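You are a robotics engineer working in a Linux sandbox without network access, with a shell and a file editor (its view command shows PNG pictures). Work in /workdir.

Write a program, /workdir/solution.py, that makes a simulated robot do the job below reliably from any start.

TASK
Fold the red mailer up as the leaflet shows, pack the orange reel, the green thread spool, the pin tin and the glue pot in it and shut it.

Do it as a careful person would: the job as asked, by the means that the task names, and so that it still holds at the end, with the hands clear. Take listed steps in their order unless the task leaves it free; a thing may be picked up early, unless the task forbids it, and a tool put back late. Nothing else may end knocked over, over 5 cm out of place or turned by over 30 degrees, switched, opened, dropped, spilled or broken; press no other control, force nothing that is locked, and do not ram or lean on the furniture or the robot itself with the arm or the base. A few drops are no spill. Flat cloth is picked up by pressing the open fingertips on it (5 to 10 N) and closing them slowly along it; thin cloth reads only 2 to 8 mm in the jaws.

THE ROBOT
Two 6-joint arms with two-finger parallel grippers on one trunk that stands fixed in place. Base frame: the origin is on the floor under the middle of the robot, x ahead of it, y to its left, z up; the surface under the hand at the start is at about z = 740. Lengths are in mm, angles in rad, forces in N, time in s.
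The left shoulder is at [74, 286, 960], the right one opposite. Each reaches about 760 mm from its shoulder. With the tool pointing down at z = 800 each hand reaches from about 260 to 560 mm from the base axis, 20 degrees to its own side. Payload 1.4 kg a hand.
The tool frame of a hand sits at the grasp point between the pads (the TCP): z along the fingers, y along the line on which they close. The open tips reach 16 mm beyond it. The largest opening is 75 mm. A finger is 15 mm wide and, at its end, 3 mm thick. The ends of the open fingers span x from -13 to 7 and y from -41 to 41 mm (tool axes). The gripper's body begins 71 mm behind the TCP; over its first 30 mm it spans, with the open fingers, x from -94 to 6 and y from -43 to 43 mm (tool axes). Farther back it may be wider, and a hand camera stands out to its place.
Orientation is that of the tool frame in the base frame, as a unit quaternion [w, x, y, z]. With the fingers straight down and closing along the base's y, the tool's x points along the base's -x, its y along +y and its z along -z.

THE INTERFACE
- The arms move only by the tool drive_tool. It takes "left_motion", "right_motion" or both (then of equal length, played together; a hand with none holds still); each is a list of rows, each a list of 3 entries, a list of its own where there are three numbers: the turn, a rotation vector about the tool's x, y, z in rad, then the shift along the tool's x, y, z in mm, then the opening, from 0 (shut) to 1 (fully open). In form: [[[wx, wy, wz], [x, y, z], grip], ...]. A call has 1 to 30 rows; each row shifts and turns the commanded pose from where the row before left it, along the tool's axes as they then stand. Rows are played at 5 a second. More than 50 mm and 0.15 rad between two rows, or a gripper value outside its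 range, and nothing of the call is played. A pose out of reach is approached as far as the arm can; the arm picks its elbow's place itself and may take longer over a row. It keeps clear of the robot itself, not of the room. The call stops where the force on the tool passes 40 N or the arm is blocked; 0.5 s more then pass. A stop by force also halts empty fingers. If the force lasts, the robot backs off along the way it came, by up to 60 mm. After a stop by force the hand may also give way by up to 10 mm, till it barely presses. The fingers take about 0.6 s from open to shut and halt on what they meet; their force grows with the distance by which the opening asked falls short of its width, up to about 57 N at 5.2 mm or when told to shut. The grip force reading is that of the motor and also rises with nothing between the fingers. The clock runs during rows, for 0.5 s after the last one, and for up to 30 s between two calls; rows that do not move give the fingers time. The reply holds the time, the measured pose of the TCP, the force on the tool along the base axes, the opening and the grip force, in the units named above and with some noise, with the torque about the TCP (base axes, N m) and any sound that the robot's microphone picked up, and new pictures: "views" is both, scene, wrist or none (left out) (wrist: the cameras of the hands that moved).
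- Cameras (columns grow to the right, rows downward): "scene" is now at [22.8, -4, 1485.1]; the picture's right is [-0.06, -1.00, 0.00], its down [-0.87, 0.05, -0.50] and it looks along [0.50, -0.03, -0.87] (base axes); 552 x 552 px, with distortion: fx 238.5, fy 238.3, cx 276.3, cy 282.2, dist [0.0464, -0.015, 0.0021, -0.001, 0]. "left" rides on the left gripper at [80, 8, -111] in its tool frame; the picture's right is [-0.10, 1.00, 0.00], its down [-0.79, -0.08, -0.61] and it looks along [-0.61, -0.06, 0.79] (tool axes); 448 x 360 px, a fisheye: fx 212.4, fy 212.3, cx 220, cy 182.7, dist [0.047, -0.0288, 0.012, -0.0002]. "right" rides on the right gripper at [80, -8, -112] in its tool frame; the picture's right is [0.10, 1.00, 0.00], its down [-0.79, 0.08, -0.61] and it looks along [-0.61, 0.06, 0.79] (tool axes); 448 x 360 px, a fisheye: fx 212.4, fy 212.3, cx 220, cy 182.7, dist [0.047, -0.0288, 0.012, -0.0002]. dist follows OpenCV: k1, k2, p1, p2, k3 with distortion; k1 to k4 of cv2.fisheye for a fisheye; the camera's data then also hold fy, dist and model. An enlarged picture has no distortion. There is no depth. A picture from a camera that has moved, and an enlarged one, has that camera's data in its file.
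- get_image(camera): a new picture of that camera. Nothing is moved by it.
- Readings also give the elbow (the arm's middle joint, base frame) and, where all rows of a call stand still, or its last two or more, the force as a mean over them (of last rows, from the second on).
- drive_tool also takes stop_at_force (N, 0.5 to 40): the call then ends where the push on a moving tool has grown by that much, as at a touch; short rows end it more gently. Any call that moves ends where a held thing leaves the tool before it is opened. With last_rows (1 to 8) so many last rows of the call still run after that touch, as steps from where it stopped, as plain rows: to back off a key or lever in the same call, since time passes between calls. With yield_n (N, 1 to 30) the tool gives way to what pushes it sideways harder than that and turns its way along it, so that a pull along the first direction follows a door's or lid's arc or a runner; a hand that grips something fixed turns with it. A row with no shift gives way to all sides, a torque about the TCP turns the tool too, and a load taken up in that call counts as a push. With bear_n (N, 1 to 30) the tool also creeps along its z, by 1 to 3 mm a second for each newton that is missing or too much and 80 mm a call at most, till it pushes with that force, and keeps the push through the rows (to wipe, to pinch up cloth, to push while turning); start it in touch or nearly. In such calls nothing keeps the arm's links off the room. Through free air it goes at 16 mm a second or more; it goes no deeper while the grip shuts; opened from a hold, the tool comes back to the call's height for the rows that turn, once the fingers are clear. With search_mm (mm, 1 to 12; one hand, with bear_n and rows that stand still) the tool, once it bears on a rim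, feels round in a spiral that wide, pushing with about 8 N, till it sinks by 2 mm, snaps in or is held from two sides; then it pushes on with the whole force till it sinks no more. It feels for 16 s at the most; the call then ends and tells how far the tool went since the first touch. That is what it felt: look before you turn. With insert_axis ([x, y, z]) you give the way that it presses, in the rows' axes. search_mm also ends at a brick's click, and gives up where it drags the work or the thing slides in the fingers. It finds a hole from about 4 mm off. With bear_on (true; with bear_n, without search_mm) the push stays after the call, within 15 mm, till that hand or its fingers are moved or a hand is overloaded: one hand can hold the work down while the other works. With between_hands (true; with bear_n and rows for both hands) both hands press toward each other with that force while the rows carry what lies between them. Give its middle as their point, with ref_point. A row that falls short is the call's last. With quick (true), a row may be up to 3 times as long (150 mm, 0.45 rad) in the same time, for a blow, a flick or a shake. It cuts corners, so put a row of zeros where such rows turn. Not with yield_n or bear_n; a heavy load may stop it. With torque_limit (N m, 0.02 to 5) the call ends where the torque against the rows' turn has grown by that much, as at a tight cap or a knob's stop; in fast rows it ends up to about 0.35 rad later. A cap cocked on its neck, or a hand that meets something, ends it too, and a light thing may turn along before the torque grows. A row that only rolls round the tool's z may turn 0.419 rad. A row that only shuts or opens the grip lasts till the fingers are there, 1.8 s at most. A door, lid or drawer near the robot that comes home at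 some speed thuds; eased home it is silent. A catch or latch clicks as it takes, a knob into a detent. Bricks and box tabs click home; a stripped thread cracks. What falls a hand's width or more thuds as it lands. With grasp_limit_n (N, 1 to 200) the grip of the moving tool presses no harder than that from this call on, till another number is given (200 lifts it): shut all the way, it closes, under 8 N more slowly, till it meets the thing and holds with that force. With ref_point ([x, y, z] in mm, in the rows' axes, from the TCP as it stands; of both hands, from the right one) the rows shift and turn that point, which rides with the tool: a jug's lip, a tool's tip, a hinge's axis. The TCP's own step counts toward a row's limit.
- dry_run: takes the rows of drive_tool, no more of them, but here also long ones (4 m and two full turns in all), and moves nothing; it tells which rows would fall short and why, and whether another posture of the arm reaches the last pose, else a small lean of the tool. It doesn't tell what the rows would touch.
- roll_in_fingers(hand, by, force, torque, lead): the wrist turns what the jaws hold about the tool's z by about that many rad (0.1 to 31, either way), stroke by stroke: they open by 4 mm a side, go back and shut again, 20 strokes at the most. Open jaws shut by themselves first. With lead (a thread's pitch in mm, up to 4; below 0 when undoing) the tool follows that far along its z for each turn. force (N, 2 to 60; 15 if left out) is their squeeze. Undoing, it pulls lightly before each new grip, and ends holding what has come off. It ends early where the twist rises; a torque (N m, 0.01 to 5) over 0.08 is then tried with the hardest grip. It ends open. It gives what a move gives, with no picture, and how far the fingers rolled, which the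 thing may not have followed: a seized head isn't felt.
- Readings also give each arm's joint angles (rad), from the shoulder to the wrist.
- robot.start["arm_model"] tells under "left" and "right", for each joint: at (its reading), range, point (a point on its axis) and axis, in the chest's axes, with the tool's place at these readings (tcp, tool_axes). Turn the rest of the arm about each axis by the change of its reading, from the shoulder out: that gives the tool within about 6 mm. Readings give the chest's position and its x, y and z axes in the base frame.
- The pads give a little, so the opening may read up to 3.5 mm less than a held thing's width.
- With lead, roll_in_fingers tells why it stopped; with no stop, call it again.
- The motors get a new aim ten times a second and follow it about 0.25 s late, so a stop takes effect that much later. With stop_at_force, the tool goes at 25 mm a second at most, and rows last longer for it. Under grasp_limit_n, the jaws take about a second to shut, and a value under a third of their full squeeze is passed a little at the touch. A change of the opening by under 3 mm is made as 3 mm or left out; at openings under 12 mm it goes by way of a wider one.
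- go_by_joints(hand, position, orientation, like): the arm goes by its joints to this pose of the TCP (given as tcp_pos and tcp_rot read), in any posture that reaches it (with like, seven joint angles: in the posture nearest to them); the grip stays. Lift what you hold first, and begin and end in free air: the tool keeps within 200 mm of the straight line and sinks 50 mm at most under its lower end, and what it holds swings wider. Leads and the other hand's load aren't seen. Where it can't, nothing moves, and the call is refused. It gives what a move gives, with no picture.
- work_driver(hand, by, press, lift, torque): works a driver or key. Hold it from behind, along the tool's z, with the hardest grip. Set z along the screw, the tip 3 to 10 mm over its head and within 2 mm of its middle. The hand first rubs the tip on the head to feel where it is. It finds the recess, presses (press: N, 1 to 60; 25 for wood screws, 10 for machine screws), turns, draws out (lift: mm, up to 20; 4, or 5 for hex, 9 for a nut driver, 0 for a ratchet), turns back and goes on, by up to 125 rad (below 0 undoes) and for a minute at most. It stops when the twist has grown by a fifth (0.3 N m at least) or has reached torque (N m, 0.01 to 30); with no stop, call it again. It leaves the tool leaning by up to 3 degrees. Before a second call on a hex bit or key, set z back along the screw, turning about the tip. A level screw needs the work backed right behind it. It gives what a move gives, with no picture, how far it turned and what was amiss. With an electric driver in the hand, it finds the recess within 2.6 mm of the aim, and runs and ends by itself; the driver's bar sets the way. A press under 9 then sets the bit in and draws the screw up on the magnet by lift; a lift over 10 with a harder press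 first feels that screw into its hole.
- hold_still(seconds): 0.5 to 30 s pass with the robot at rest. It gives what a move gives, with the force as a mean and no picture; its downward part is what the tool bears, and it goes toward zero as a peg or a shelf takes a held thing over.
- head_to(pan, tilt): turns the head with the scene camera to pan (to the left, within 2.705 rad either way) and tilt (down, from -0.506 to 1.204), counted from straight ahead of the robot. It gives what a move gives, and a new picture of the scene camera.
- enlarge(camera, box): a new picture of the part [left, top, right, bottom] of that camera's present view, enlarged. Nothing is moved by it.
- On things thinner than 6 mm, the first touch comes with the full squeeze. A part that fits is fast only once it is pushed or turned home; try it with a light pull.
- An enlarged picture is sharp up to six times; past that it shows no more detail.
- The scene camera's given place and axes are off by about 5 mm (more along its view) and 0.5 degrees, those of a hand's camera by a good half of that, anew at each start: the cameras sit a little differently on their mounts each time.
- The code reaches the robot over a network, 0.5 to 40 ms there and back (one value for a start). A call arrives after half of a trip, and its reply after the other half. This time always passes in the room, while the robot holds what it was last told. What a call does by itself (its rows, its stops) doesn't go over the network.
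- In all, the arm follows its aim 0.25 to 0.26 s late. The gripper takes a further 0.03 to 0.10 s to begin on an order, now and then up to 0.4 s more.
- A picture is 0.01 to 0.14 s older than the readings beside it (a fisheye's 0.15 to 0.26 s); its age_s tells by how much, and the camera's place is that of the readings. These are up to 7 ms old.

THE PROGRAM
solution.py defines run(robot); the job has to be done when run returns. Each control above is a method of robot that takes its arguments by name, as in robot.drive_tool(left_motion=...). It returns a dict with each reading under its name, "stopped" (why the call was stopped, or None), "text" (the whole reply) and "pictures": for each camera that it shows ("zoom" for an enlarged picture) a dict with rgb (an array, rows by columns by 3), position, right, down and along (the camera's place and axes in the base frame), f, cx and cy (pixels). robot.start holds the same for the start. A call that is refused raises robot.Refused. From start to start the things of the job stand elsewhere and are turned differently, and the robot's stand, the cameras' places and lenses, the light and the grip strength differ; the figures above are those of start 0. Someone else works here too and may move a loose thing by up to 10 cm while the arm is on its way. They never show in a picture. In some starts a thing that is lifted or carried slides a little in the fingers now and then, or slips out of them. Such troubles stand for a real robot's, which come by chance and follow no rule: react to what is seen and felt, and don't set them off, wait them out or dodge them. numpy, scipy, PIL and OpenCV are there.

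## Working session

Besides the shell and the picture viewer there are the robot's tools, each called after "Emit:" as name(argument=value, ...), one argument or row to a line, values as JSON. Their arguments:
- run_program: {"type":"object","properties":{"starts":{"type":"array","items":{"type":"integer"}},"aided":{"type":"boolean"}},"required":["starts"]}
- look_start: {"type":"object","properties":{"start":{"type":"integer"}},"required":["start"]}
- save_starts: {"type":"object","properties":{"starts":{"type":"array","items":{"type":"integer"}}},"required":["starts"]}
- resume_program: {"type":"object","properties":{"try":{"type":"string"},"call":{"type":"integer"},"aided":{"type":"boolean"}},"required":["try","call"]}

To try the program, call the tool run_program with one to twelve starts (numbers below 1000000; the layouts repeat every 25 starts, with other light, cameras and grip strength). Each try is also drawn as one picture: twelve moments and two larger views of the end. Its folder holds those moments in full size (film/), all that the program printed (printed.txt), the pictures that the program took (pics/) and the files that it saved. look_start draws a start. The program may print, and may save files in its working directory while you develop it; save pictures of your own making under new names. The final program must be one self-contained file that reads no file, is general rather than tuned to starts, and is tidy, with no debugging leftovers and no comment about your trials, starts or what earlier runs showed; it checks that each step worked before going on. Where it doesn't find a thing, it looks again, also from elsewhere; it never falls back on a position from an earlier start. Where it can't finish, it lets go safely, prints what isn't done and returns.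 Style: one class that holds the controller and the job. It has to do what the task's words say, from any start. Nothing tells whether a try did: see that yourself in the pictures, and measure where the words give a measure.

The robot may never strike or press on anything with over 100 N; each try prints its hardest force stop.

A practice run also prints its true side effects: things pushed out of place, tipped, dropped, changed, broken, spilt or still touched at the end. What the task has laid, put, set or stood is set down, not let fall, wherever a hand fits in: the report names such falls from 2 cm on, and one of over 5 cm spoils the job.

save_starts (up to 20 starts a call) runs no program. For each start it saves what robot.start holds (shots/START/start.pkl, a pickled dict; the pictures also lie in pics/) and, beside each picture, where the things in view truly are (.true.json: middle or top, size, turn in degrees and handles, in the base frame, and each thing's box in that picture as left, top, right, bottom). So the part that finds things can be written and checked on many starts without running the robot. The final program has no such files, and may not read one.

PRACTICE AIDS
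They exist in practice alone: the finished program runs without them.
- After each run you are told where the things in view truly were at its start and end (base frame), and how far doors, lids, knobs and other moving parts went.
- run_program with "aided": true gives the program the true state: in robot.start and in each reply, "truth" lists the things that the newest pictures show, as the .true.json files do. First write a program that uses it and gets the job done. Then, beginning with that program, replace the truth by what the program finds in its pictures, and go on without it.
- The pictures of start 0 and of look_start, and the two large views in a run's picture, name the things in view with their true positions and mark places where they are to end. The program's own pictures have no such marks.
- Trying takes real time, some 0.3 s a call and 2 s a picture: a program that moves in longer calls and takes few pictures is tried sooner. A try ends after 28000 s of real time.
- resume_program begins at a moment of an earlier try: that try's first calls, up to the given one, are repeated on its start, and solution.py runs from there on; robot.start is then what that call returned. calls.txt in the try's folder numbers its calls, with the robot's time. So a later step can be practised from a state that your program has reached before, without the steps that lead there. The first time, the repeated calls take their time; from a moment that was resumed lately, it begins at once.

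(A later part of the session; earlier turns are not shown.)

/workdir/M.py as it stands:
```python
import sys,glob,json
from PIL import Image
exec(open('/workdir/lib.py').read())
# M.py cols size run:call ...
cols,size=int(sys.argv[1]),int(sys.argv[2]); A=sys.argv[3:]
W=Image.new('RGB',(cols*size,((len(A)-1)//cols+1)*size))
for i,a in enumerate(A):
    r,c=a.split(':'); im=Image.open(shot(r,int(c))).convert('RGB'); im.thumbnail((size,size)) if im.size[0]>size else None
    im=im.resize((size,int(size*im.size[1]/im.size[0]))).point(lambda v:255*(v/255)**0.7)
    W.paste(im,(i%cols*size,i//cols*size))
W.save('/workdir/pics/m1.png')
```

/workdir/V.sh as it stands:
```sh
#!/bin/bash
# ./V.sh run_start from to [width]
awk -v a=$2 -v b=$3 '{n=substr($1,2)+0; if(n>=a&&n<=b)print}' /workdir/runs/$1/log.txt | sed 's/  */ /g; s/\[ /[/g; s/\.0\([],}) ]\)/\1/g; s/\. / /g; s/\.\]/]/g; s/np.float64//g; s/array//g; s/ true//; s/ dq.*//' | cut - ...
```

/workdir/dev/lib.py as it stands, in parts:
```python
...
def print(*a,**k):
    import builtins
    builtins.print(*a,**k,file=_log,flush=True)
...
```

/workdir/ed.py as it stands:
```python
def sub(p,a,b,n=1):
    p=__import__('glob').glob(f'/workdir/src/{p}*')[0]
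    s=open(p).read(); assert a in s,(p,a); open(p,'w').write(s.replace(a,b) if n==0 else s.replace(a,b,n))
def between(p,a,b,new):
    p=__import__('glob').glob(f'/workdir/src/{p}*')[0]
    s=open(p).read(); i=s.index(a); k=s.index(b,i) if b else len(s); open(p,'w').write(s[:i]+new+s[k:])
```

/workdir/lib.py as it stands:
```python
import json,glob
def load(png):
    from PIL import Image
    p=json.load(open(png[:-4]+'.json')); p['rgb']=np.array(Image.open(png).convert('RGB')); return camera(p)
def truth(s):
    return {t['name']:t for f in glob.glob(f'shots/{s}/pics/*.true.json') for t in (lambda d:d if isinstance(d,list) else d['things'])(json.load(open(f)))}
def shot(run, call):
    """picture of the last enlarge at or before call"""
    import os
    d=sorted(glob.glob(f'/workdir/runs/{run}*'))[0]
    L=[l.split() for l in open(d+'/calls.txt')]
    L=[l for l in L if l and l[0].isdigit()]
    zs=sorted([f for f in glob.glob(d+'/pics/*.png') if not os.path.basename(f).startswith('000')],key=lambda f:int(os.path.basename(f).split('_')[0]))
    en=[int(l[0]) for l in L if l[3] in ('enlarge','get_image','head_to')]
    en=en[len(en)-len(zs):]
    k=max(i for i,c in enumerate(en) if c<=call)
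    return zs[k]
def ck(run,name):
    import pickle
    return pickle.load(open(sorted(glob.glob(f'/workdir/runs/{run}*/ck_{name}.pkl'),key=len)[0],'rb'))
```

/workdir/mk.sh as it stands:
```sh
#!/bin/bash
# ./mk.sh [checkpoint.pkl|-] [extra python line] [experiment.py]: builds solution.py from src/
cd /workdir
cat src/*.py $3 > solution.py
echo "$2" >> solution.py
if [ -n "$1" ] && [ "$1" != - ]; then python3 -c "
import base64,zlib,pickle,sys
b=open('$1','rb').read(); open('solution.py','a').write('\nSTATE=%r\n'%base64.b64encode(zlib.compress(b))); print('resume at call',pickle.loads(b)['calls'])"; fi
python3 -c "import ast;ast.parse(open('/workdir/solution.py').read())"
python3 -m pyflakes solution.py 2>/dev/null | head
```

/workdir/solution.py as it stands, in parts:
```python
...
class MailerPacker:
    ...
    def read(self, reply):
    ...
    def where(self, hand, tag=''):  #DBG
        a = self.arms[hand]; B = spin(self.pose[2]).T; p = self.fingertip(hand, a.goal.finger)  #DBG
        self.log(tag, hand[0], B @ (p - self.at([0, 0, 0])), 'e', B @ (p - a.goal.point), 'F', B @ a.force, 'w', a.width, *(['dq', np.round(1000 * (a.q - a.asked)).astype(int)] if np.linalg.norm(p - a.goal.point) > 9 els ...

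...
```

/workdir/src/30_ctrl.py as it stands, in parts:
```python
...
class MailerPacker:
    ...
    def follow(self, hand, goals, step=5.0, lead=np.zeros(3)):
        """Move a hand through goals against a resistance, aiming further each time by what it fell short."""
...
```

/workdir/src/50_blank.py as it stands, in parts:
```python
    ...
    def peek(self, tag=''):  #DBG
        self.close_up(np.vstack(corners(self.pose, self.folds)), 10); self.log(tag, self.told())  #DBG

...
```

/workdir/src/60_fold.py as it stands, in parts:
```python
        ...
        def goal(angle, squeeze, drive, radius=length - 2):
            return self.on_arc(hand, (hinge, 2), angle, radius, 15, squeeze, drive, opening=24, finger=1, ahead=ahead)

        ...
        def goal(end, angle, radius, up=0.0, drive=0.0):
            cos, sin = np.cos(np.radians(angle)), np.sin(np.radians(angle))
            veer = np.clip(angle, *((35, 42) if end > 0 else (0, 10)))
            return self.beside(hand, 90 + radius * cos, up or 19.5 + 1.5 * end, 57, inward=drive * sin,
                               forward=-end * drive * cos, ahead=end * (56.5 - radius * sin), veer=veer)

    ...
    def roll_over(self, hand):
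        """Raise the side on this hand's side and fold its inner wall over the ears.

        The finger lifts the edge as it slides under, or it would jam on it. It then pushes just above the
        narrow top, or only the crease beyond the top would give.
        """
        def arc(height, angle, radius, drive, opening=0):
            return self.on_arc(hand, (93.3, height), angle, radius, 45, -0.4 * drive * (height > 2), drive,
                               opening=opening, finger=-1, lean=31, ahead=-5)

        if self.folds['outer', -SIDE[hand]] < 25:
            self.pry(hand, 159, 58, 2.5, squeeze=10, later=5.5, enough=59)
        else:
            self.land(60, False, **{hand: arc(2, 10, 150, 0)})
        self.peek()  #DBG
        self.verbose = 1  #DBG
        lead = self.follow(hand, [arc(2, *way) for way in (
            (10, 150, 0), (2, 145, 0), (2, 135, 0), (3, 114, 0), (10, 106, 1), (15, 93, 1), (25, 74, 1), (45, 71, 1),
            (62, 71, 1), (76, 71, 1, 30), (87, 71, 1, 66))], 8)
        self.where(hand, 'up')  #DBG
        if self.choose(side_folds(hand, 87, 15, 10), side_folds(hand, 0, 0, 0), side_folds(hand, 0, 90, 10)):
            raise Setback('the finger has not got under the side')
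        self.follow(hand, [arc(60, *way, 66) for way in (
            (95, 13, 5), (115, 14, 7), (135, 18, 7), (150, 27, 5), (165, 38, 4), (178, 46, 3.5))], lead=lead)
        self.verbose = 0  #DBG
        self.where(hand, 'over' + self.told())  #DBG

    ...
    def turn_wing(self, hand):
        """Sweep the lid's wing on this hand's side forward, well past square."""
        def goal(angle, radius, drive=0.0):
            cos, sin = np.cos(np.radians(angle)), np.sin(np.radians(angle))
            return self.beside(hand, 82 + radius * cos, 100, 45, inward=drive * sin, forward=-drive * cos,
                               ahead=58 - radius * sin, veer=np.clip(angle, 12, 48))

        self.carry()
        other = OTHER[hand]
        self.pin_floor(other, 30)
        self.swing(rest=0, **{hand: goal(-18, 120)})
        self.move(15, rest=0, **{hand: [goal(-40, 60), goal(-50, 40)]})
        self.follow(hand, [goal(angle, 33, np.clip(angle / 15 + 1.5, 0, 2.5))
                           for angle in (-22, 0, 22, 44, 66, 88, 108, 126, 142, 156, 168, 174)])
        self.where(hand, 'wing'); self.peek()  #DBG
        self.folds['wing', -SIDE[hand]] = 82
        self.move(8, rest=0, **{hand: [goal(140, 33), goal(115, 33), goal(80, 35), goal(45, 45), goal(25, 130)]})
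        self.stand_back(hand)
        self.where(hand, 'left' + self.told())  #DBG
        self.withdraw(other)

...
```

```bash
cd /workdir; cat > final.sh <<'E'
#!/bin/bash
# builds the stripped solution.py
cd /workdir
cat src/*.py | grep -v '#DBG$' | python3 -c "
import sys,re
s=sys.stdin.read()
s=re.sub(r'\n{3,}(?=    )','\n\n',s)
s=re.sub(r'\n+(?=(def|class) )','\n\n\n',s)
s=re.sub(r'\n{4,}','\n\n\n',s)
open('${1:-solution.py}','w').write(s)"
python3 -m pyflakes ${1:-solution.py}; awk 'length>120{print FILENAME":"FNR": "length}' ${1:-solution.py}; grep -n "DBG\|self.log\|truth\|verbose\|peek\|\.where(\|told" ${1:-solution.py}; wc -l ${1:-solution.py}
E
chmod +x final.sh; ./final.sh /tmp/f.py; awk 'length>120' /tmp/f.py; python3 -m pycodestyle --max-line-length=120 /tmp/f.py 2>&1 | head -20; python3 - <<'E'
import re
s=open('/tmp/f.py').read()
for n in re.findall(r'def (\w+)',s)+re.findall(r'^([A-Z_]+) =',s,re.M):
    if len(re.findall(r'\b'+n+r'\b',s))<2: print('unused',n)
E
```

```text
/tmp/f.py:33: 121
/tmp/f.py:606: 121
/tmp/f.py:800: 121
/tmp/f.py:1020: 121
/tmp/f.py:1049: 121
/tmp/f.py:1215: 121
/tmp/f.py:1531: 122
/tmp/f.py:1633: 125
582:        arm.way = np.where(moved, np.sign(q - arm.turning_point), arm.way)
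583:        arm.turning_point = np.where(moved, q, arm.turning_point)
1744 /tmp/f.py
# How far off each calibrated figure may be: joint zeros, the arm's seat (shift, turn), the camera's mount (shift, turn).
                    rows[hand].append([twist.round(9).tolist(), (tool.T @ shift).round(7).tolist(), goal.opening / OPEN])
            return goal.tool @ [-0.45, 0, 0.89] @ sight / np.linalg.norm(sight) - 9 * (self.posture(hand, goal)[1] < 0.2)
        """A waypoint on an arc round a hinge (out, up), pushing toward the hinge (squeeze) and along the arc (drive)."""
                slipped = reached > (angle + 28 if before and angle < 29 else 90) or radius < before - 9 and reached < 55
        """Nudge the back and the front wall upright, so that their ears lie low enough for a side to close over them."""
        """Move the items out of the way of the blank on its way to where it is creased, and of the hands that fold it."""
            point = self.on_cover('flap', max(lid, ajar), flap, 52.8)[0] + [13 * sin - off * cos, 13 * cos + off * sin - 1.6]
python3.13: No module named pycodestyle
unused on_level
unused __init__
python3.13: No module named pyflakes
```

```bash
cd /workdir; python3 M.py 3 530 092_start225:575 092_start225:590 092_start225:637; grep -h " wing [lr] " runs/087*/log.txt runs/092*/log.txt | sed 's/.* wing //; s/ F.*//; s/  */ /g' | sort | awk '{printf "%s | ", $0} END{print ""}' | cut -c1-2600
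```

```text
l [-49.1 55.8 100.7] e [-1.2 6.2 4. ] | l [-49.1 56.3 101.3] e [0.1 7. 4.8] | l [-49.3 54.9 100.7] e [-1.4 5.5 2.9] | l [-49.4 54.1 98.7] e [-2.2 5. 3.9] | l [-49.4 55.2 99.4] e [-1.4 6.8 3.5] | l [-49.6 54.5 100.2] e [-1.1 4.6 4.6] | l [-49.6 54.6 99.9] e [-0.6 4.8 4.1] | l [-49.7 54.2 99.4] e [-1.9 3.9 3.5] | l [-49.7 55.1 100.2] e [-2.1 7.6 4.7] | l [-49.8 54.5 98.3] e [-2.1 3.5 1.6] | l [-49.9 54.7 100.2] e [-1.1 4.4 4.4] | l [-49.9 55.9 99.8] e [-0.9 6. 3.7] | l [-50. 54.1 100.4] e [0.3 3.2 4.6] | l [-50. 54.4 99.4] e [-1.8 5.2 3.1] | l [-50. 56.4 99.9] e [-2. 5.8 4.3] | l [-50. 57. 101.] e [-2.7 7.3 2.6] | l [-50.2 55. 99. ] e [-0.3 6.2 5.1] | l [-50.2 55.3 100.1] e [-0.7 7.2 5.7] | l [-50.4 55.3 100.3] e [-2.7 4.3 1.6] | l [-50.4 55.8 99.4] e [-4. 3.9 0.8] | l [-50.6 55.4 100. ] e [-2.8 5.3 3.9] | l [-50.7 55.2 98.6] e [-2.5 6. 4.3] | l [-50.7 55.3 99.9] e [-3.9 5.1 1.3] | l [-65.9 74.1 104.8] e [-41.6 49.8 13. ] | l [-66.3 73.7 105.5] e [-42.1 49. 14.5] | l [-66.4 73.5 105. ] e [-42.3 48.9 13.9] | l [-67.4 74.9 104.3] e [-44.6 49.6 10.9] | l [-67.7 74.9 105.9] e [-43.6 50. 15.2] | r [ 48. 54.5 100.5] e [0.3 5. 3.6] | r [ 48.7 56.3 102.4] e [2.3 5.4 4.2] | r [ 49.5 57.1 102.2] e [2.1 4.3 2. ] | r [ 49.7 54.4 100.4] e [2.2 5.6 5. ] | r [ 49.7 55.2 100.2] e [3.3 4.4 2.4] | r [ 50. 56.1 100. ] e [3.6 5.2 1.7] | r [ 50. 56.3 100.9] e [1.9 5.8 3.4] | r [ 50.8 56.2 100.7] e [2.3 5.4 3.7] | r [ 65.7 73.2 104.1] e [42.2 48.5 11.1] | r [ 66.9 73. 104.4] e [43.9 47.8 12.1] | r [ 67.2 73.1 104. ] e [44.5 47.7 10.9] | r [ 67.7 73.7 103.4] e [45. 48.5 9.5] | r [ 68. 74.8 104.2] e [44.8 49.7 11.8] | r [ 68.5 74.7 104.1] e [46.1 49. 11. ] | r [49.2 54.8 98.7] e [1.1 6.3 3.9] | r [49.2 55.1 98.3] e [1.5 5. 1.3] | r [49.3 54. 99.3] e [1.9 5.1 3.4] | r [49.5 54.3 99.5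] e [1.9 2.6 0.8] | r [49.8 53.9 99. ] e [2. 3. 2.9] | r [49.8 54.2 98.2] e [-0.1 5. 2.9] | r [49.9 54.7 99.3] e [0.7 6.1 3.7] | r [50. 53.7 98.3] e [1. 3.7 2.5] | r [50. 54.8 99.1] e [2.2 5.1 2.2] | r [50. 54.8 99.9] e [1. 5.3 3.3] | r [50.3 54.1 98.6] e [3. 4.4 3. ] | r [50.5 54.3 97.8] e [2.6 2.3 0.4] | r [50.5 55. 99. ] e [2. 4. 2.2] | r [50.7 53.5 98.1] e [3.2 4.2 3.5] | r [50.7 54.2 98.8] e [0.6 4.4 5. ] | 
```

View /workdir/pics/m1.png

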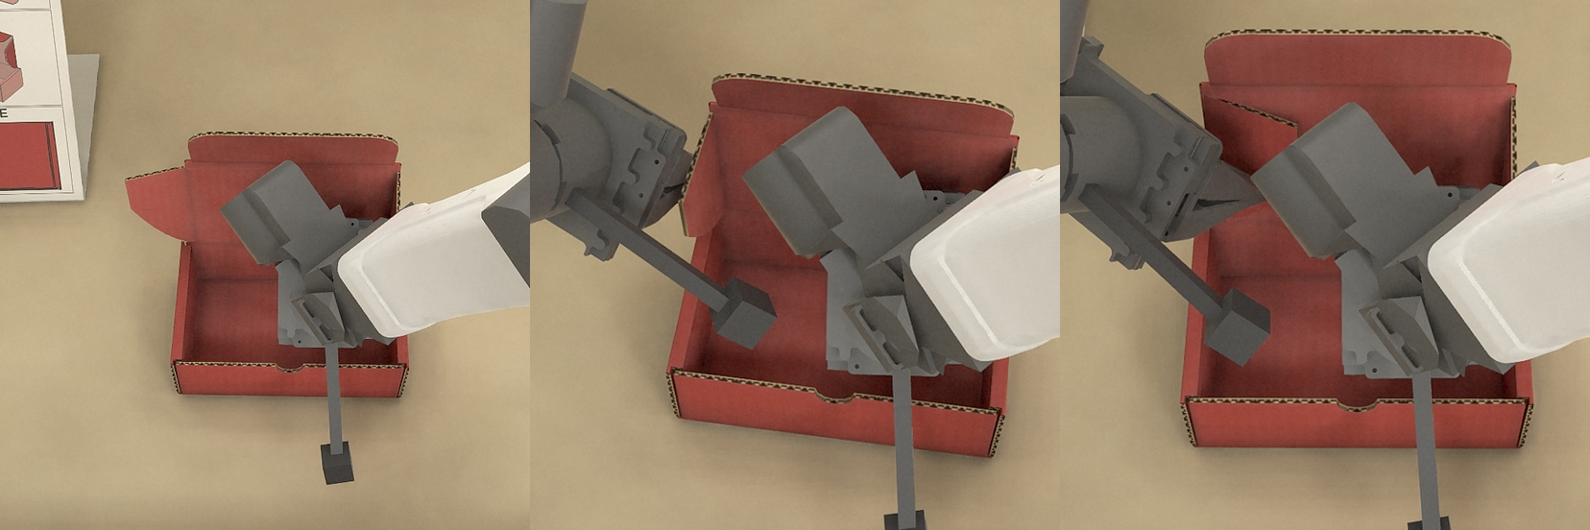

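```bash
cd /workdir; for f in runs/087*/log.txt runs/092*/log.txt; do grep -A1 " wing [lr] " $f | sed 's/  */ /g' | awk -v f=${f:5:12} '/ wing [lr] /{h=$3; bad=($0 ~ /e \[ ?-?4[0-9]/); n=$1; getline; if(bad) print f,n,h,substr($0,1,130)}'; done; ./V.sh 092_start220 500 620 150 | grep -v spot | head -30
```

```text
087_start206 #583 r #584 | true [417.0, 8.0] -84.0 t0 rliw=80 leiw=90 bw=90 frw=90 leow=90 rwt=88 lebe=90 lefre=90 lewt=90 rbe=90
087_start207 #562 r #563 | true [422.0, 9.0] -83.0 t0 rliw=79 leiw=91 bw=90 frw=90 leow=90 rwt=90 lebe=90 lefre=90 lewt=88 rbe=90
087_start210 #568 l #569 | true [409.0, -7.0] -98.0 t0 leliw=79 riw=90 bw=91 frw=90 row=90 lewt=88 rbe=90 rfre=90 rwt=90 lebe=90
087_start211 #565 l #566 | true [422.0, -10.0] -97.0 t0 leliw=78 riw=90 frw=90 bw=91 row=90 rfre=90 rbe=90 lewt=89 rwt=90 lebe=90
087_start214 #646 l #647 | true [422.0, -11.0] -98.0 t0 leliw=77 riw=90 frw=90 bw=91 row=90 lewt=90 rbe=90 rfre=90 rwt=90 lebe=90
087_start215 #527 r #528 | true [417.0, 7.0] -82.0 t0 rliw=80 leiw=89 frw=90 bw=90 leow=90 lefre=90 lebe=90 rwt=88 lewt=90 rbe=90
092_start208 #608 r #609 | true [417.0, 4.0] -83.0 t0 rliw=80 leiw=90 frw=89 bw=90 leow=90 rwt=88 lefre=90 lebe=90 lewt=90 rbe=90
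092_start214 #630 l #631 | true [419.0, -4.0] -97.0 t0 leliw=77 riw=92 bw=91 frw=90 row=90 lewt=89 rbe=90 rfre=90 rwt=87 lebe=90
092_start220 #518 r #519 | true [411.0, 11.0] -83.0 t0 rliw=79 leiw=90 frw=89 bw=91 leow=90 rwt=89 lefre=90 lebe=90 lewt=89 rbe=90
092_start225 #589 l #590 | true [421.0, -19.0] -97.0 t0 leliw=79 riw=91 bw=90 frw=90 row=90 lewt=89 rbe=90 rfre=90 rwt=89 lebe=90
092_start227 #576 r #577 | true [421.0, 15.0] -83.0 t0 rliw=79 leiw=91 frw=90 leow=90 bw=91 lefre=90 rwt=88 lebe=90 lewt=89 rbe=90
#500 survey [402.3 0.8 -89.8] {} 150 0.81 0.048 | [401, 1] -90 t0 frw=89 lewt=89 lefre=90 leiw=90 leow=90 lebe=90 bw=89 tfl=20
#503 hold l [-32.1 2.2 0.1] e [-2.1 -7.8 -2.9] F [0.4 -2.7 23.1] w 0.0
#504 survey [402.5 0.7 -89.8] {} 174 0.85 0.038 | [401, 1] -90 t0 leiw=90 frw=89 bw=89 leow=90 lefre=90 lebe=90 lewt=89 riw=90 row=90
#518 wing r [65.7 73.2 104.1] e [42.2 48.5 11.1] F [12.1 -4.4 3.7] w 0
#519 | [411, 11] -83 t0 rliw=79 leiw=90 frw=89 bw=91 leow=90 rwt=89 lefre=90 lebe=90 lewt=89 rbe=90
#521 left| [410, 11] -83 t0 leiw=90 frw=90 bw=91 leow=90 lefre=90 lebe=90 lewt=89 riw=90 row=90 r [518.4 -117.8 189.2] e [-1.8 -3.1 -0.8] F [0 0.3 -3.
#526 survey [411.1 11.4 -82.4] {('wing', 1): 44, 'lid': 5, 'flap': 17} 193 0.86 0.025 | [410, 11] -83 t0 
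#526 == failed | [410, 11] -83 t0 
#527 survey [411.1 11.5 -82.5] {'back': 90} 195 0.82 0.026 | [410, 11] -83 t0 
#530 survey [411 11.6 -82.4] {} 105 0.89 0.037 | [410, 11] -83 t0 frw=90 rwt=89 rfre=90 lewt=89 lefre=90 riw=90 leiw=90 row=90 leow=90
#532 gripped l [1.4 -58.5 29.4] e [1.3 -2 -0.6] F [-4.6 -1.7 4.8] w 2.2
#533 | [407, 11] -82 t0 frw=90 rfre=90 lefre=90 riw=90 leiw=90 rwt=89 row=90 lewt=89 leow=90 bw=91
#538 survey [410.2 1 -89.6] {'back': 89} 190 0.84 0.027 | [409, 1] -90 t0 
#541 survey [410.2 1 -89.6] {} 135 0.83 0.045 | [409, 1] -90 t0 frw=90 lewt=89 lefre=90 leiw=90 leow=90 lebe=90 tfl=19 bw=91
#544 hold l [-31.3 3.8 0.6] e [-1.3 -6.2 -2.4] F [3.7 -0.3 23 ] w 0.0
#545 survey [410.2 0.9 -89.5] {} 157 0.86 0.03 | [409, 1] -90 t0 leiw=90 bw=91 frw=90 leow=90 lebe=90 lefre=90 lewt=89 riw=90 row=90
#559 wing r [50.7 54.2 98.8] e [0.6 4.4 5 ] F [2 -8.8 1.2] w 0.0
#560 | [409, 1] -90 t0 rliw=172 li=-5 leiw=90 frw=90 bw=88 leow=90 lefre=90 lebe=90 rwt=89 lewt=89
#562 left| [409, 1] -90 t0 leiw=90 frw=90 bw=89 leow=90 lefre=90 lebe=90 lewt=89 riw=90 row=90 r [519.2 -126 191.9] e [-0.5 -1 1.9] F [0.2 0.9 -3.1] w
#567 survey [409.7 1.7 -89.6] {('wing', 1): 107, 'lid': -1, 'flap': 21} 184 0.83 0.026 | [408, 1] -90 t0 
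#567 == wing1 | [408, 1] -90 t0 
#568 survey [409.6 1.7 -89.6] {'back': 89} 180 0.78 0.024 | [408, 1] -90 t0 
#571 survey [409.6 1.9 -89.6] {} 143 0.88 0.046 | [408, 1] -90 t0 frw=90 rwt=89 rliw=93 rfre=90 riw=90 row=90 rbe=90 bw=89 tfl=19
#574 hold r [27.9 1.7 -0.6] e [-2.1 -8.3 -3.6] F [-1.3 -2.1 21.3] w 0
#575 survey [409.7 2.1 -89.6] {} 158 0.86 0.037 | [408, 1] -90 t0 riw=90 bw=89 frw=90 row=90 rbe=90 rfre=90 rwt=89 leiw=90 rliw=93
#589 wing l [-49.4 54.1 98.7] e [-2.2 5 3.9] F [-1.8 -8.3 0.4] w 0.0
#590 | [408, 1] -90 t0 leliw=172 riw=90 li=-5 frw=90 bw=88 row=90 rfre=90 rbe=90 lewt=89 rwt=89
#592 left| [408, 1] -90 t0 riw=90 bw=89 frw=90 row=90 rbe=90 rfre=90 rwt=89 leiw=90 rliw=93 l [-517.4 -119.6 192.5] e [1.3 -3.5 2.5] F [0.1 -0.3 -3 ] 
#597 survey [409.8 1.6 -89.7] {('wing', -1): 97, 'lid': -3, 'flap': 26} 172 0.74 0.024 | [408, 1] -90 t0 
#597 == wings | [408, 1] -90 t0 
```

```bash
cd /workdir; python3 - <<'E'
exec(open('ed.py').read())
sub('60',"""        self.follow(hand, [goal(angle, 33, np.clip(angle / 15""","""        self.verbose = 1  #DBG
        self.follow(hand, [goal(angle, 33, np.clip(angle / 15""")
sub('60',"        self.where(hand, 'wing'); self.peek()  #DBG","        self.verbose = 0; self.where(hand, 'wing'); self.peek()  #DBG")
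E
./mk.sh runs/092_start220/ck_sides.pkl "LAST='wings'; ONCE=1"
```

```text
resume at call 496
```

```bash
cd /workdir && wc -l src/* && cat src/60_fold*
```

```text
    41 src/00_head.py
    63 src/05_box.py
   146 src/10_geom.py
   201 src/20_vis.py
    53 src/25_find.py
   207 src/30_ctrl.py
   204 src/40_see.py
   134 src/50_blank.py
   376 src/60_fold.py
   273 src/70_items.py
    95 src/80_shut.py
    54 src/99_run.py
  1847 total

    # ---------------------------------------------------------------- folding

    def beside(self, hand, out, up, tilt, opening=0.0, finger=0, inward=0.0, lift=0.0, ahead=0.0, roll=90, veer=0,
               forward=0.0, lean=0):
        """A waypoint in line with the box's edges: out toward the hand's own side, and ahead, of the box's middle.

        The hand leans inward, turned forward by veer. With roll 90 its fingers are one behind the other,
        the outer one being finger 1; with roll 0 they are side by side.
        """
        side, axes = SIDE[hand], spin((self.pose[2] + 45) % 90 - 45)
        return stop(self.at([0, 0, 0]) + axes @ [ahead, side * out, up],
                    axes @ pointing(side * (veer - 90), tilt, -side * roll) @ turn([0, -np.radians(lean), 0]), opening,
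                    axes @ [forward, -side * inward, lift], side * finger)

    def on_arc(self, hand, hinge, angle, radius, tilt, squeeze=0.0, drive=0.0, **options):
        """A waypoint on an arc round a hinge (out, up), pushing toward the hinge (squeeze) and along the arc (drive)."""
        cos, sin = np.cos(np.radians(angle)), np.sin(np.radians(angle))
        return self.beside(hand, hinge[0] + radius * cos, hinge[1] + radius * sin, tilt,
                           inward=squeeze * cos + drive * sin, lift=drive * cos - squeeze * sin, **options)

    def polar(self, hand, hinge, finger=0):
        """Angle and radius of a fingertip about a hinge (out, up)."""
        side, axes = SIDE[hand], spin((self.pose[2] + 45) % 90 - 45)
        _, out, up = axes.T @ (self.fingertip(hand, side * finger) - self.at([0, 0, 0])) * [1, side, 1] - [0, *hinge]
        return np.degrees(np.arctan2(up, out)), np.hypot(out, up)

    def pry(self, hand, hinge, length, need, squeeze=15.0, later=15.0, enough=39.0, ahead=0.0):
        """Crease a flat panel up by the friction of a fingertip on its edge; need is the force that this takes.

        The tip bites with the force squeeze, and with later at the most once the edge is off the table.
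        Where it slips off early, the edge stays a little raised, and the next bite gets under it.
        """
        def goal(angle, squeeze, drive, radius=length - 2):
            return self.on_arc(hand, (hinge, 2), angle, radius, 15, squeeze, drive, opening=24, finger=1, ahead=ahead)

        for _ in range(6):
            self.land(60, False, **{hand: goal(-2, 0, -1.5, length + 14)})
            self.move(3, rest=0, **{hand: goal(-2, 1, -1.5, length + 5)})
            self.move(1.2, rest=0, **{hand: goal(-2, 4, -1.5)})
            self.move(3, rest=0, **{hand: goal(-2, squeeze, -2)})
            self.move(3, **{hand: [goal(2, squeeze, need / 2), goal(12, squeeze, need)]})
            angle, bite, stride, before = 0, squeeze, 13, 0
            for _ in range(8):
                reached, radius = self.polar(hand, (hinge, 2), 1)
                self.where(hand, f'pry {reached:.0f} {radius:.1f}' + self.told())  #DBG
                slipped = reached > (angle + 28 if before and angle < 29 else 90) or radius < before - 9 and reached < 55
                if slipped:
                    break
                stride += 3 * (reached < angle + 6)
                angle, before, bite = reached, radius, min(later, bite * (0.55 if reached > angle + 14.5 else 0.91))
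                if angle > enough:
                    break
                self.move(4, **{hand: goal(angle + stride, bite, need + 1.2)})
            self.move(5, **{hand: [goal(angle + 13 * slipped, 0, need), goal(max(angle, 20), 0, 0, length + 8),
                                   goal(20, 0, 0, length + 22)]})
            if angle > enough:
                return
        raise Setback('the edge of the card cannot be lifted')

    def crush(self, hand, presses, radius, tilt, ahead=0.0):
        """Press a wall that leans inward further down, harder and harder, till it is folded as far as it needs."""
        for press in presses:
            goal = self.on_arc(hand, WALL_HINGE, 173, radius, tilt, ahead=ahead)
            self.move(4, **{hand: self.altered(goal, push=(0, 0, -press))})
            self.where(hand, f'crush {self.polar(hand, WALL_HINGE)[0] % 360:.0f}' + self.told())  #DBG
            if self.polar(hand, WALL_HINGE)[0] % 360 > 165:
                break

    def hold(self, hand, out, tilt, ahead=0.0, brace=3.0):
        """Hold the card down under shut fingers."""
        self.land(**{hand: self.beside(hand, out, CARD, tilt, lift=-25, ahead=ahead)})
        self.move(4, rest=0, **{hand: self.beside(hand, out, CARD, tilt, lift=-25, ahead=ahead, inward=brace)})

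    def lift_flap(self):
        """Crease the tuck flap up a little, so that a finger gets under the lid."""
        self.slide_blank()
        self.hold('left', -165, 40, brace=6)
        self.pry('right', 225.2, 52.8, 3.2)
        self.rise(*HANDS)
        self.stand_back()
        self.folds['flap'] = 25

    def flap_is_up(self):
        self.survey({'flap': 40})
        return self.folds['flap'] > 9

    def raise_walls(self):
        """Fold the front and the back wall well past upright, so that they stay up."""
        def front(angle, radius, tilt=35, drive=0.0):
            return self.on_arc('left', WALL_HINGE, angle, radius, tilt, 0, drive, ahead=-25)

        def back(angle, radius, tilt, drive=0.0):
            return self.on_arc('right', WALL_HINGE, angle, radius, tilt, 0, drive)

        if self.folds['front'] > 70:
            self.carry(LID_RIGHT)
        elif self.folds['front'] < 15:
            self.slide_blank()
        self.hold('right', 30, 45, -25)
        if self.folds['front'] < 15:
            self.pry('left', 56.5, 58.5, 4.5, ahead=-25)
        else:
            self.land(60, False, left=front(8, 76))
        self.move(8, rest=0, left=[front(8, 76), front(6, 50)])
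        self.move(5, left=[front(25, 47, 35, 4), front(50, 47, 40, 4), front(75, 47, 50, 4), front(100, 47, 58, 4),
                           front(120, 48, 62, 4), front(140, 49, 62, 7)])
        self.move(4, left=self.altered(front(152, 46, 62), push=(0, 0, -9)))
        self.where('left', 'pressed'); self.peek()  #DBG
        if self.polar('left', WALL_HINGE)[0] % 360 > 166:
            raise Setback('the finger has not got under the front wall')
        self.rise('right')
        self.crush('left', (7, 9, 11, 13.5), 48, 54, -25)
        self.move(4, left=self.altered(front(156, 46, 62), push=(0, 0, -8)))
        self.where('left', 'alone')  #DBG
        self.folds.update({'front': 153, ('front ear', 1): -50, ('front ear', -1): -50})
        self.survey({('front ear', side): 25 for side in (1, -1)})
        flap = np.radians(self.folds['flap'])
        depth = 163 + 52.8 * (np.cos(flap) - 0.55 * np.sin(flap))
        self.land(check=False, right=back(0.5, 232, 54))
        for way in ([back(0.5, depth, 54), back(7, depth - 10, 64, 1), back(20, 172, 68, 1.3)],
                    [back(35, 155, 68, 1.3), back(50, 145, 68, 1.3), back(70, 120, 62, 1.5), back(85, 80, 55, 2)],
                    [back(98, 57, 50, 3), back(118, 56, 42, 4)], [back(140, 55, 32, 5)]):
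            self.move(6, right=way)
        self.move(6, right=self.altered(back(145, 54, 28), push=(0, 0, -6)))
        self.move(10, left=[front(135, 49, 62, 1), front(105, 48, 62), front(70, 48, 62), front(20, 130, 55)])
        self.peek()  #DBG
        self.crush('right', (7, 9, 11, 13, 15, 18), 51, 28)
        self.move(8, rest=0, right=[back(130, 50, 38, 1), back(100, 52, 48), back(70, 56, 50), back(50, 130, 45)])
        self.rise('left')
        self.stand_back()

    def walls_are_up(self):
        self.choose(*({'front': front, 'back': back, **{ear: -15 * (front > 0) for ear in EARS}}
                      for front, back in ((88, 85), (88, 40), (88, 0), (0, 0))))
        self.survey({'back': 30, 'front': 25, **{ear: 20 for ear in EARS}})
        return min(self.folds['front'], self.folds['back']) > 60

    def carry(self, target=LID_AWAY):
        """Take the box by its front wall, which sets that upright, and slide it to a pose in one or more grips."""
        def grip(pose, roll):
            return stop(on_table(pose, [0, -56.5, 30]), pointing(pose[2], 0, roll), 0)

        for _ in range(5):
            self.survey({'back': 10})
            leaning = self.folds['front'] < 75
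            if not leaning and not off_by(self.pose, target, (15, 20, 5)):
                return
            wanted = np.r_[target[:2] - self.pose[:2], wrap(target[2] - self.pose[2])]
            poses = np.linspace(self.pose, self.pose + wanted, 10)
            ways = [list(takewhile(lambda goal: self.posture('left', goal)[1] > 0.1,
                                   (grip(pose, roll) for pose in poses))) for roll in (0, 180)]
            way = max(ways, key=len)
            if len(way) < 2:
                break
            over = self.altered(way[0], opening=OPEN if leaning else 50)
            self.swing(rest=0, left=self.altered(over, (-30, 170, 60)))
            self.move(15, left=self.altered(over, (0, 0, 50)))
            self.make_sure()
            self.move(15, left=over)
            self.move(10, rest=2, left=way[0])
            self.where('left', 'gripped'); self.peek()  #DBG
            self.pose, self.folds['front'] = poses[len(way) - 1], 90
            self.move(10, left=[self.altered(goal, (0, 0, 1)) for goal in way])
            self.move(10, left=self.altered(way[-1], opening=30))
            self.move(15, rest=0, left=[self.altered(way[-1], (0, 0, 50), opening=30),
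                                        self.altered(way[-1], (-30, 170, 60), opening=30)])
            self.stand_back('left')
        raise Setback('the box does not come into place')

    def pin_floor(self, hand, out, veer=90, brace=0.0):
        """Hold the box down by its floor, reaching in over the front wall."""
        goal = self.beside(hand, out, CARD, 35, lift=-22, roll=0, veer=veer, ahead=10)
        self.swing(rest=0, **{hand: self.aside(hand, self.drawn_back(goal, 80))})
        self.move(**{hand: self.drawn_back(goal, 80)})
        self.make_sure()
        self.move(12, rest=0, **{hand: self.altered(goal, (0, 0, 10))})
        self.move(4, **{hand: [self.altered(goal), goal]})
        self.move(4, **{hand: self.beside(hand, out, CARD, 35, lift=-22, roll=0, veer=veer, ahead=10, inward=brace)})
        self.where(hand, 'hold')  #DBG
        self.make_sure()

    def turn_ears(self, hand):
        """Sweep both ears on this hand's side inward, well past square, while the other hand holds the floor."""
        def goal(end, angle, radius, up=0.0, drive=0.0):
            cos, sin = np.cos(np.radians(angle)), np.sin(np.radians(angle))
            veer = np.clip(angle, *((35, 42) if end > 0 else (0, 10)))
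            return self.beside(hand, 90 + radius * cos, up or 19.5 + 1.5 * end, 57, inward=drive * sin,
                               forward=-end * drive * cos, ahead=end * (56.5 - radius * sin), veer=veer)

        self.carry()
        other, ears = OTHER[hand], {1: ('back ear', -SIDE[hand]), -1: ('front ear', -SIDE[hand])}
        self.pin_floor(other, 30)
        for end in [end for end, ear in ears.items() if self.folds[ear] < 83]:
            angles = np.array([-55, -42, -22, 0, 22, 44, 66, 88, 108, 126, 140, 150, 156 + 2 * end])
            radii = 36 + (end < 0) * np.interp(angles, [-55, -42, -22, 44, 100], [25, 16, 8, 6, 0])
            self.swing(rest=0, **{hand: goal(end, -20, 130, 70)})
            self.move(15, rest=0, **{hand: [goal(end, -45, 90), goal(end, -62, 80)]})
            self.move(7, rest=0, **{hand: goal(end, -69, 63 - 9 * end)})
            self.verbose = 2 * (end < 0)  #DBG
            self.follow(hand, [goal(end, angle, radius, drive=np.clip(angle / 20 + 1, 0, 1.5))
                               for angle, radius in zip(angles, radii)])
            self.verbose = 0; self.where(hand, 'ear'); self.peek()  #DBG
            self.folds[ears[end]] = 88
            self.move(8, rest=0, **{hand: [goal(end, *way) for way in
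                                           ((125, 34, 30), (85, 30, 42), (50, 35, 48), (10, 130, 80))]})
            self.where(hand, 'left' + self.told())  #DBG
        self.stand_back(hand)
        self.withdraw(other)

    def ears_are_in(self, hand):
        """Measure the ears and their walls. A front wall that leans far out is seen edge-on, against the table."""
        ears = [(ear, -SIDE[hand]) for ear in ('front ear', 'back ear')]
        self.survey({'back': 12})
        if not self.gauge('front', 70, 105):
            self.folds['front'] = 65
        for ear in ears:
            self.gauge(ear, -50, 115)
        return min(self.folds[ear] for ear in ears) >= 83

    def square_walls(self, hand):
        """Nudge the back and the front wall upright, so that their ears lie low enough for a side to close over them."""
        def back(out, ahead, forward=0.0):
            return self.beside(hand, out, 100, 34, ahead=ahead, forward=forward)

        def front(out, up, ahead, forward=0.0):
            return self.beside(hand, out, up, 45, ahead=ahead, forward=forward, veer=50, roll=0)

        behind = max(100, 75 + 148 / np.tan(np.radians(self.folds['back'])))
        self.swing(rest=0, **{hand: back(190, behind - 5)})
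        self.move(15, rest=0, **{hand: back(100, behind)})
        self.follow(hand, [back(100, ahead, -0.5) for ahead in (behind - 20, (behind + 44) / 2, 68, 66, 65)])
        self.where(hand, 'back' + self.told())  #DBG
        self.move(12, rest=0, **{hand: [back(100, 90), back(200, 90), back(200, 0)]})
        self.where(hand, 'back' + self.told())  #DBG
        self.swing(rest=0, **{hand: front(130, 70, -95)})
        self.move(12, rest=0, **{hand: [front(112, 43, -92), front(70, 43, -86)]})
        self.move(5, **{hand: front(65, 45, -58, 4)})
        self.where(hand, 'front' + self.told())  #DBG
        self.move(12, rest=0, **{hand: [front(70, 45, -80), front(130, 70, -95)]})
        self.where(hand, 'front' + self.told())  #DBG

    def astride(self, hand, out, up, tilt, opening):
        """A waypoint for the outer of two fingers that straddle a side."""
        return self.beside(hand, out, up, tilt, opening, 1, lean=31, ahead=-5)

    def roll_over(self, hand):
        """Raise the side on this hand's side and fold its inner wall over the ears.

        The finger lifts the edge as it slides under, or it would jam on it. It then pushes just above the
        narrow top, or only the crease beyond the top would give.
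        """
        def arc(height, angle, radius, drive, opening=0):
            return self.on_arc(hand, (93.3, height), angle, radius, 45, -0.4 * drive * (height > 2), drive,
                               opening=opening, finger=-1, lean=31, ahead=-5)

        if self.folds['outer', -SIDE[hand]] < 25:
            self.pry(hand, 159, 58, 2.5, squeeze=10, later=5.5, enough=59)
        else:
            self.land(60, False, **{hand: arc(2, 10, 150, 0)})
        self.peek()  #DBG
        self.verbose = 1  #DBG
        lead = self.follow(hand, [arc(2, *way) for way in (
            (10, 150, 0), (2, 145, 0), (2, 135, 0), (3, 114, 0), (10, 106, 1), (15, 93, 1), (25, 74, 1), (45, 71, 1),
            (62, 71, 1), (76, 71, 1, 30), (87, 71, 1, 66))], 8)
        self.where(hand, 'up')  #DBG
        if self.choose(side_folds(hand, 87, 15, 10), side_folds(hand, 0, 0, 0), side_folds(hand, 0, 90, 10)):
            raise Setback('the finger has not got under the side')
        self.follow(hand, [arc(60, *way, 66) for way in (
            (95, 13, 5), (115, 14, 7), (135, 18, 7), (150, 27, 5), (165, 38, 4), (178, 46, 3.5))], lead=lead)
        self.verbose = 0  #DBG
        self.where(hand, 'over' + self.told())  #DBG

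    def straddle(self, hand):
        """Bring a side that is flat or has sprung open between the fingers, while the other hand holds the floor."""
        self.pin_floor(OTHER[hand], 36, 82, 4)
        if min(self.folds['front'], self.folds['back']) < 87:
            self.square_walls(hand)
        outer, top, inner = (self.folds[part, -SIDE[hand]] for part in ('outer', 'top', 'inner'))
        if outer < 25 or top + inner < 70:
            self.roll_over(hand)
        else:
            self.land(60, False, **{hand: self.astride(hand, 150, 32, 45, 66)})
            self.move(5, **{hand: [self.astride(hand, 100, 30, 45, 66), self.astride(hand, 95, 17, 45, 66)]})
            self.where(hand, 'over' + self.told())  #DBG
        self.move(4, **{hand: [self.astride(hand, *way) for way in
                               ((95, 17, 32, 56), (95, 14, 22, 46), (96, 12, 15, 39))]})
        self.where(hand, 'astride'); self.peek()  #DBG
        self.withdraw(OTHER[hand])

    def pinch_side(self, hand):
        """Pinch a side's two walls together, lightly enough for the inner one to slide down into its slots."""
        self.move(4, **{hand: self.astride(hand, 104, 10, -7, 36)})
        for opening in (29, 23, 18):
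            self.grip(hand, opening)
            self.where(hand, f'pinch {self.reply[hand + "_gripper_force"]} ' + self.told())  #DBG
        for squeeze, press in ((6, 3), (7, 4), (5, 6), (10, 8), (7, 8), (14, 10), (6, 6), (20, 10)):
            self.move(4, **{hand: self.astride(hand, 97, 12, -7, 15)})
            self.grip(hand, 0, squeeze)
            self.where(hand, f'pinch {self.reply[hand + "_gripper_force"]} ' + self.told())  #DBG
            if 'click' not in self.heard:
                level = self.arms[hand].goal
                self.move(3, **{hand: self.altered(level, (0, 0, -3), push=(0, 0, -press))})
                self.where(hand, f'pinch {self.reply[hand + "_gripper_force"]} ' + self.told())  #DBG
                self.move(6, rest=0, **{hand: self.altered(level, (0, 0, -2))})
            self.grip(hand, 15, squeeze)
            if 'click' in self.heard:
                break
        self.grip(hand, 34 if 'click' in self.heard else OPEN)
        self.withdraw(hand)

    def roll_side(self, hand):
        """Roll up the side on this hand's side, till its tabs click into the floor."""
        self.carry()
        self.heard = ''
        if self.folds['outer', -SIDE[hand]] < 78:
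            self.straddle(hand)
        else:
            self.swing(rest=0, **{hand: self.aside(hand, self.astride(hand, 108, 85, -7, 44))})
            self.move(12, **{hand: [self.astride(hand, 108, up, -7, 44) for up in (85, 30)]})
        self.pinch_side(hand)
        if self.side_stands(hand):
            self.press_side(hand)

    def side_stands(self, hand):
        """Look whether a side stands rolled, has sprung open or lies flat."""
        rolled = side_folds(hand, 90, 90, 90)
        if self.choose(rolled, side_folds(hand, 50, 55, 55), side_folds(hand, 45, 10, 5), side_folds(hand, 0, 0, 0)):
            self.survey(side_folds(hand, 25, 30, 30))
            return False
        self.folds.update({(ear, -SIDE[hand]): 90 for ear in ('front ear', 'back ear')}, front=90, back=90)
        self.survey()
        return True

    def side_is_fast(self, hand):
        return self.side_stands(hand) and 'click' in self.heard

    def press_side(self, hand):
        """Press a side's inner wall down till its tabs are home."""
        def goal(up, press=0):
            return self.beside(hand, 85, up, 20, lift=-press, roll=-90, veer=90)

        self.swing(rest=0, **{hand: self.aside(hand, goal(120))})
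        self.move(rest=0, **{hand: [goal(120), goal(75)]})
        self.follow(hand, [goal(72), goal(70)])
        for press in (4, 10, 16):
            self.move(4, **{hand: goal(62, press)})
            self.where(hand, f'press {press}' + self.told())  #DBG
        self.withdraw(hand)

    def turn_wing(self, hand):
        """Sweep the lid's wing on this hand's side forward, well past square."""
        def goal(angle, radius, drive=0.0):
            cos, sin = np.cos(np.radians(angle)), np.sin(np.radians(angle))
            return self.beside(hand, 82 + radius * cos, 100, 45, inward=drive * sin, forward=-drive * cos,
                               ahead=58 - radius * sin, veer=np.clip(angle, 12, 48))

        self.carry()
        other = OTHER[hand]
        self.pin_floor(other, 30)
        self.swing(rest=0, **{hand: goal(-18, 120)})
        self.move(15, rest=0, **{hand: [goal(-40, 60), goal(-50, 40)]})
        self.verbose = 1  #DBG
        self.follow(hand, [goal(angle, 33, np.clip(angle / 15 + 1.5, 0, 2.5))
                           for angle in (-22, 0, 22, 44, 66, 88, 108, 126, 142, 156, 168, 174)])
        self.verbose = 0; self.where(hand, 'wing'); self.peek()  #DBG
        self.folds['wing', -SIDE[hand]] = 82
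        self.move(8, rest=0, **{hand: [goal(140, 33), goal(115, 33), goal(80, 35), goal(45, 45), goal(25, 130)]})
        self.stand_back(hand)
        self.where(hand, 'left' + self.told())  #DBG
        self.withdraw(other)

    def wing_is_in(self, hand):
        wing = 'wing', -SIDE[hand]
        self.survey({wing: 30, 'lid': 10, 'flap': 15})
        return self.folds[wing] > 82
```

Emit:
resume_program(
  try="092_start220",
  call=496,
  aided=true,
)

```text
start 220: the program ran to its end; ended at 922 s after 30 calls; force stops 0; side effects: none; picture: runs/095_start220/film.png
truly, at the start (base frame, mm): red mailer middle [521.0, 46.0, 741.0], turned 146.0 degrees; orange reel middle [313.0, 358.0, 748.0], turned 40.0 degrees; red mailer inside top [519.0, 42.0, 743.0], turned 146.0 degrees; green thread spool middle [298.0, 229.0, 753.0], turned -120.0 degrees; pin tin middle [404.0, -301.0, 748.0], turned -32.0 degrees; glue pot middle [549.0, -244.0, 753.0], turned 87.0 degrees; red mailer right inner wall middle [366.0, 151.0, 741.0], turned to 0.0 degrees (shut 90.0, open 0.0); red mailer right wall top middle [392.0, 133.0, 741.0], turned to 0.0 degrees (shut 90.0, open 0.0); red mailer right outer wall middle [419.0, 115.0, 741.0], turned to -0.0 degrees (shut 90.0, open 0.0); red mailer right back ear middle [379.0, 40.0, 741.0], turned to 0.0 degrees (shut 90.0, open 0.0); red mailer right front ear middle [474.0, 180.0, 741.0], turned to -0.0 degrees (shut 90.0, open 0.0); red mailer right lid wing middle [339.0, -38.0, 741.0], turned to 0.0 degrees (shut 90.0, open 0.0); red mailer back wall middle [473.0, -26.0, 741.0], turned to -0.0 degrees (shut 90.0, open 0.0); red mailer front wall middle [569.0, 117.0, 741.0], turned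 to 0.0 degrees (shut 90.0, open 0.0); red mailer lid middle [425.0, -95.0, 741.0], turned to -0.0 degrees (shut 90.0, open 0.0); red mailer tuck flap middle [380.0, -162.0, 741.0], turned to -0.0 degrees (shut 90.0, open 0.0)
truly, at the end (base frame, mm): red mailer middle [410.0, 11.0, 741.0], turned -83.0 degrees; orange reel middle [313.0, 358.0, 748.0], turned 40.0 degrees; red mailer inside top [414.0, 12.0, 743.0], turned -83.0 degrees; green thread spool middle [417.0, 346.0, 753.0], turned -48.0 degrees; pin tin middle [410.0, -406.0, 748.0], turned -90.0 degrees; glue pot middle [513.0, -406.0, 753.0], turned 87.0 degrees; red mailer left lid wing middle [450.0, 121.0, 856.0], turned to 0.1 degrees (shut 90.0, open 0.0)
truly, parts that move: red mailer right inner wall turns from 90 (shut) to 0 (open) degrees: 0 at the start, -0.1 to 106.6 on the way, 90.2 at the end; red mailer right wall top turns from 90 (shut) to 0 (open) degrees: 0 at the start, -0.1 to 98.8 on the way, 89.1 at the end; red mailer right outer wall turns from 90 (shut) to 0 (open) degrees: -0 at the start, -0 to 90.4 on the way, 89.5 at the end; red mailer right back ear turns from 90 (shut) to 0 (open) degrees: 0 at the start, -64.6 to 159.8 on the way, 89.5 at the end; red mailer right front ear turns from 90 (shut) to 0 (open) degrees: -0 at the start, -31.7 to 166 on the way, 89.5 at the end; red mailer right lid wing turns from 90 (shut) to 0 (open) degrees: 0 at the start, 0 to 78.2 on the way, 78.2 at the end; red mailer back wall turns from 90 (shut) to 0 (open) degrees: -0 at the start, -0 to 159.4 on the way, 90.8 at the end; red mailer front wall turns from 90 (shut) to 0 (open) degrees: 0 at the start, -0.1 to 149.7 on the way, 89.5 at the end
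Not done: folding the right wing, folding the left wing, packing the pin tin, packing the orange reel, packing the glue pot, packing the green thread spool, shutting the lid
```

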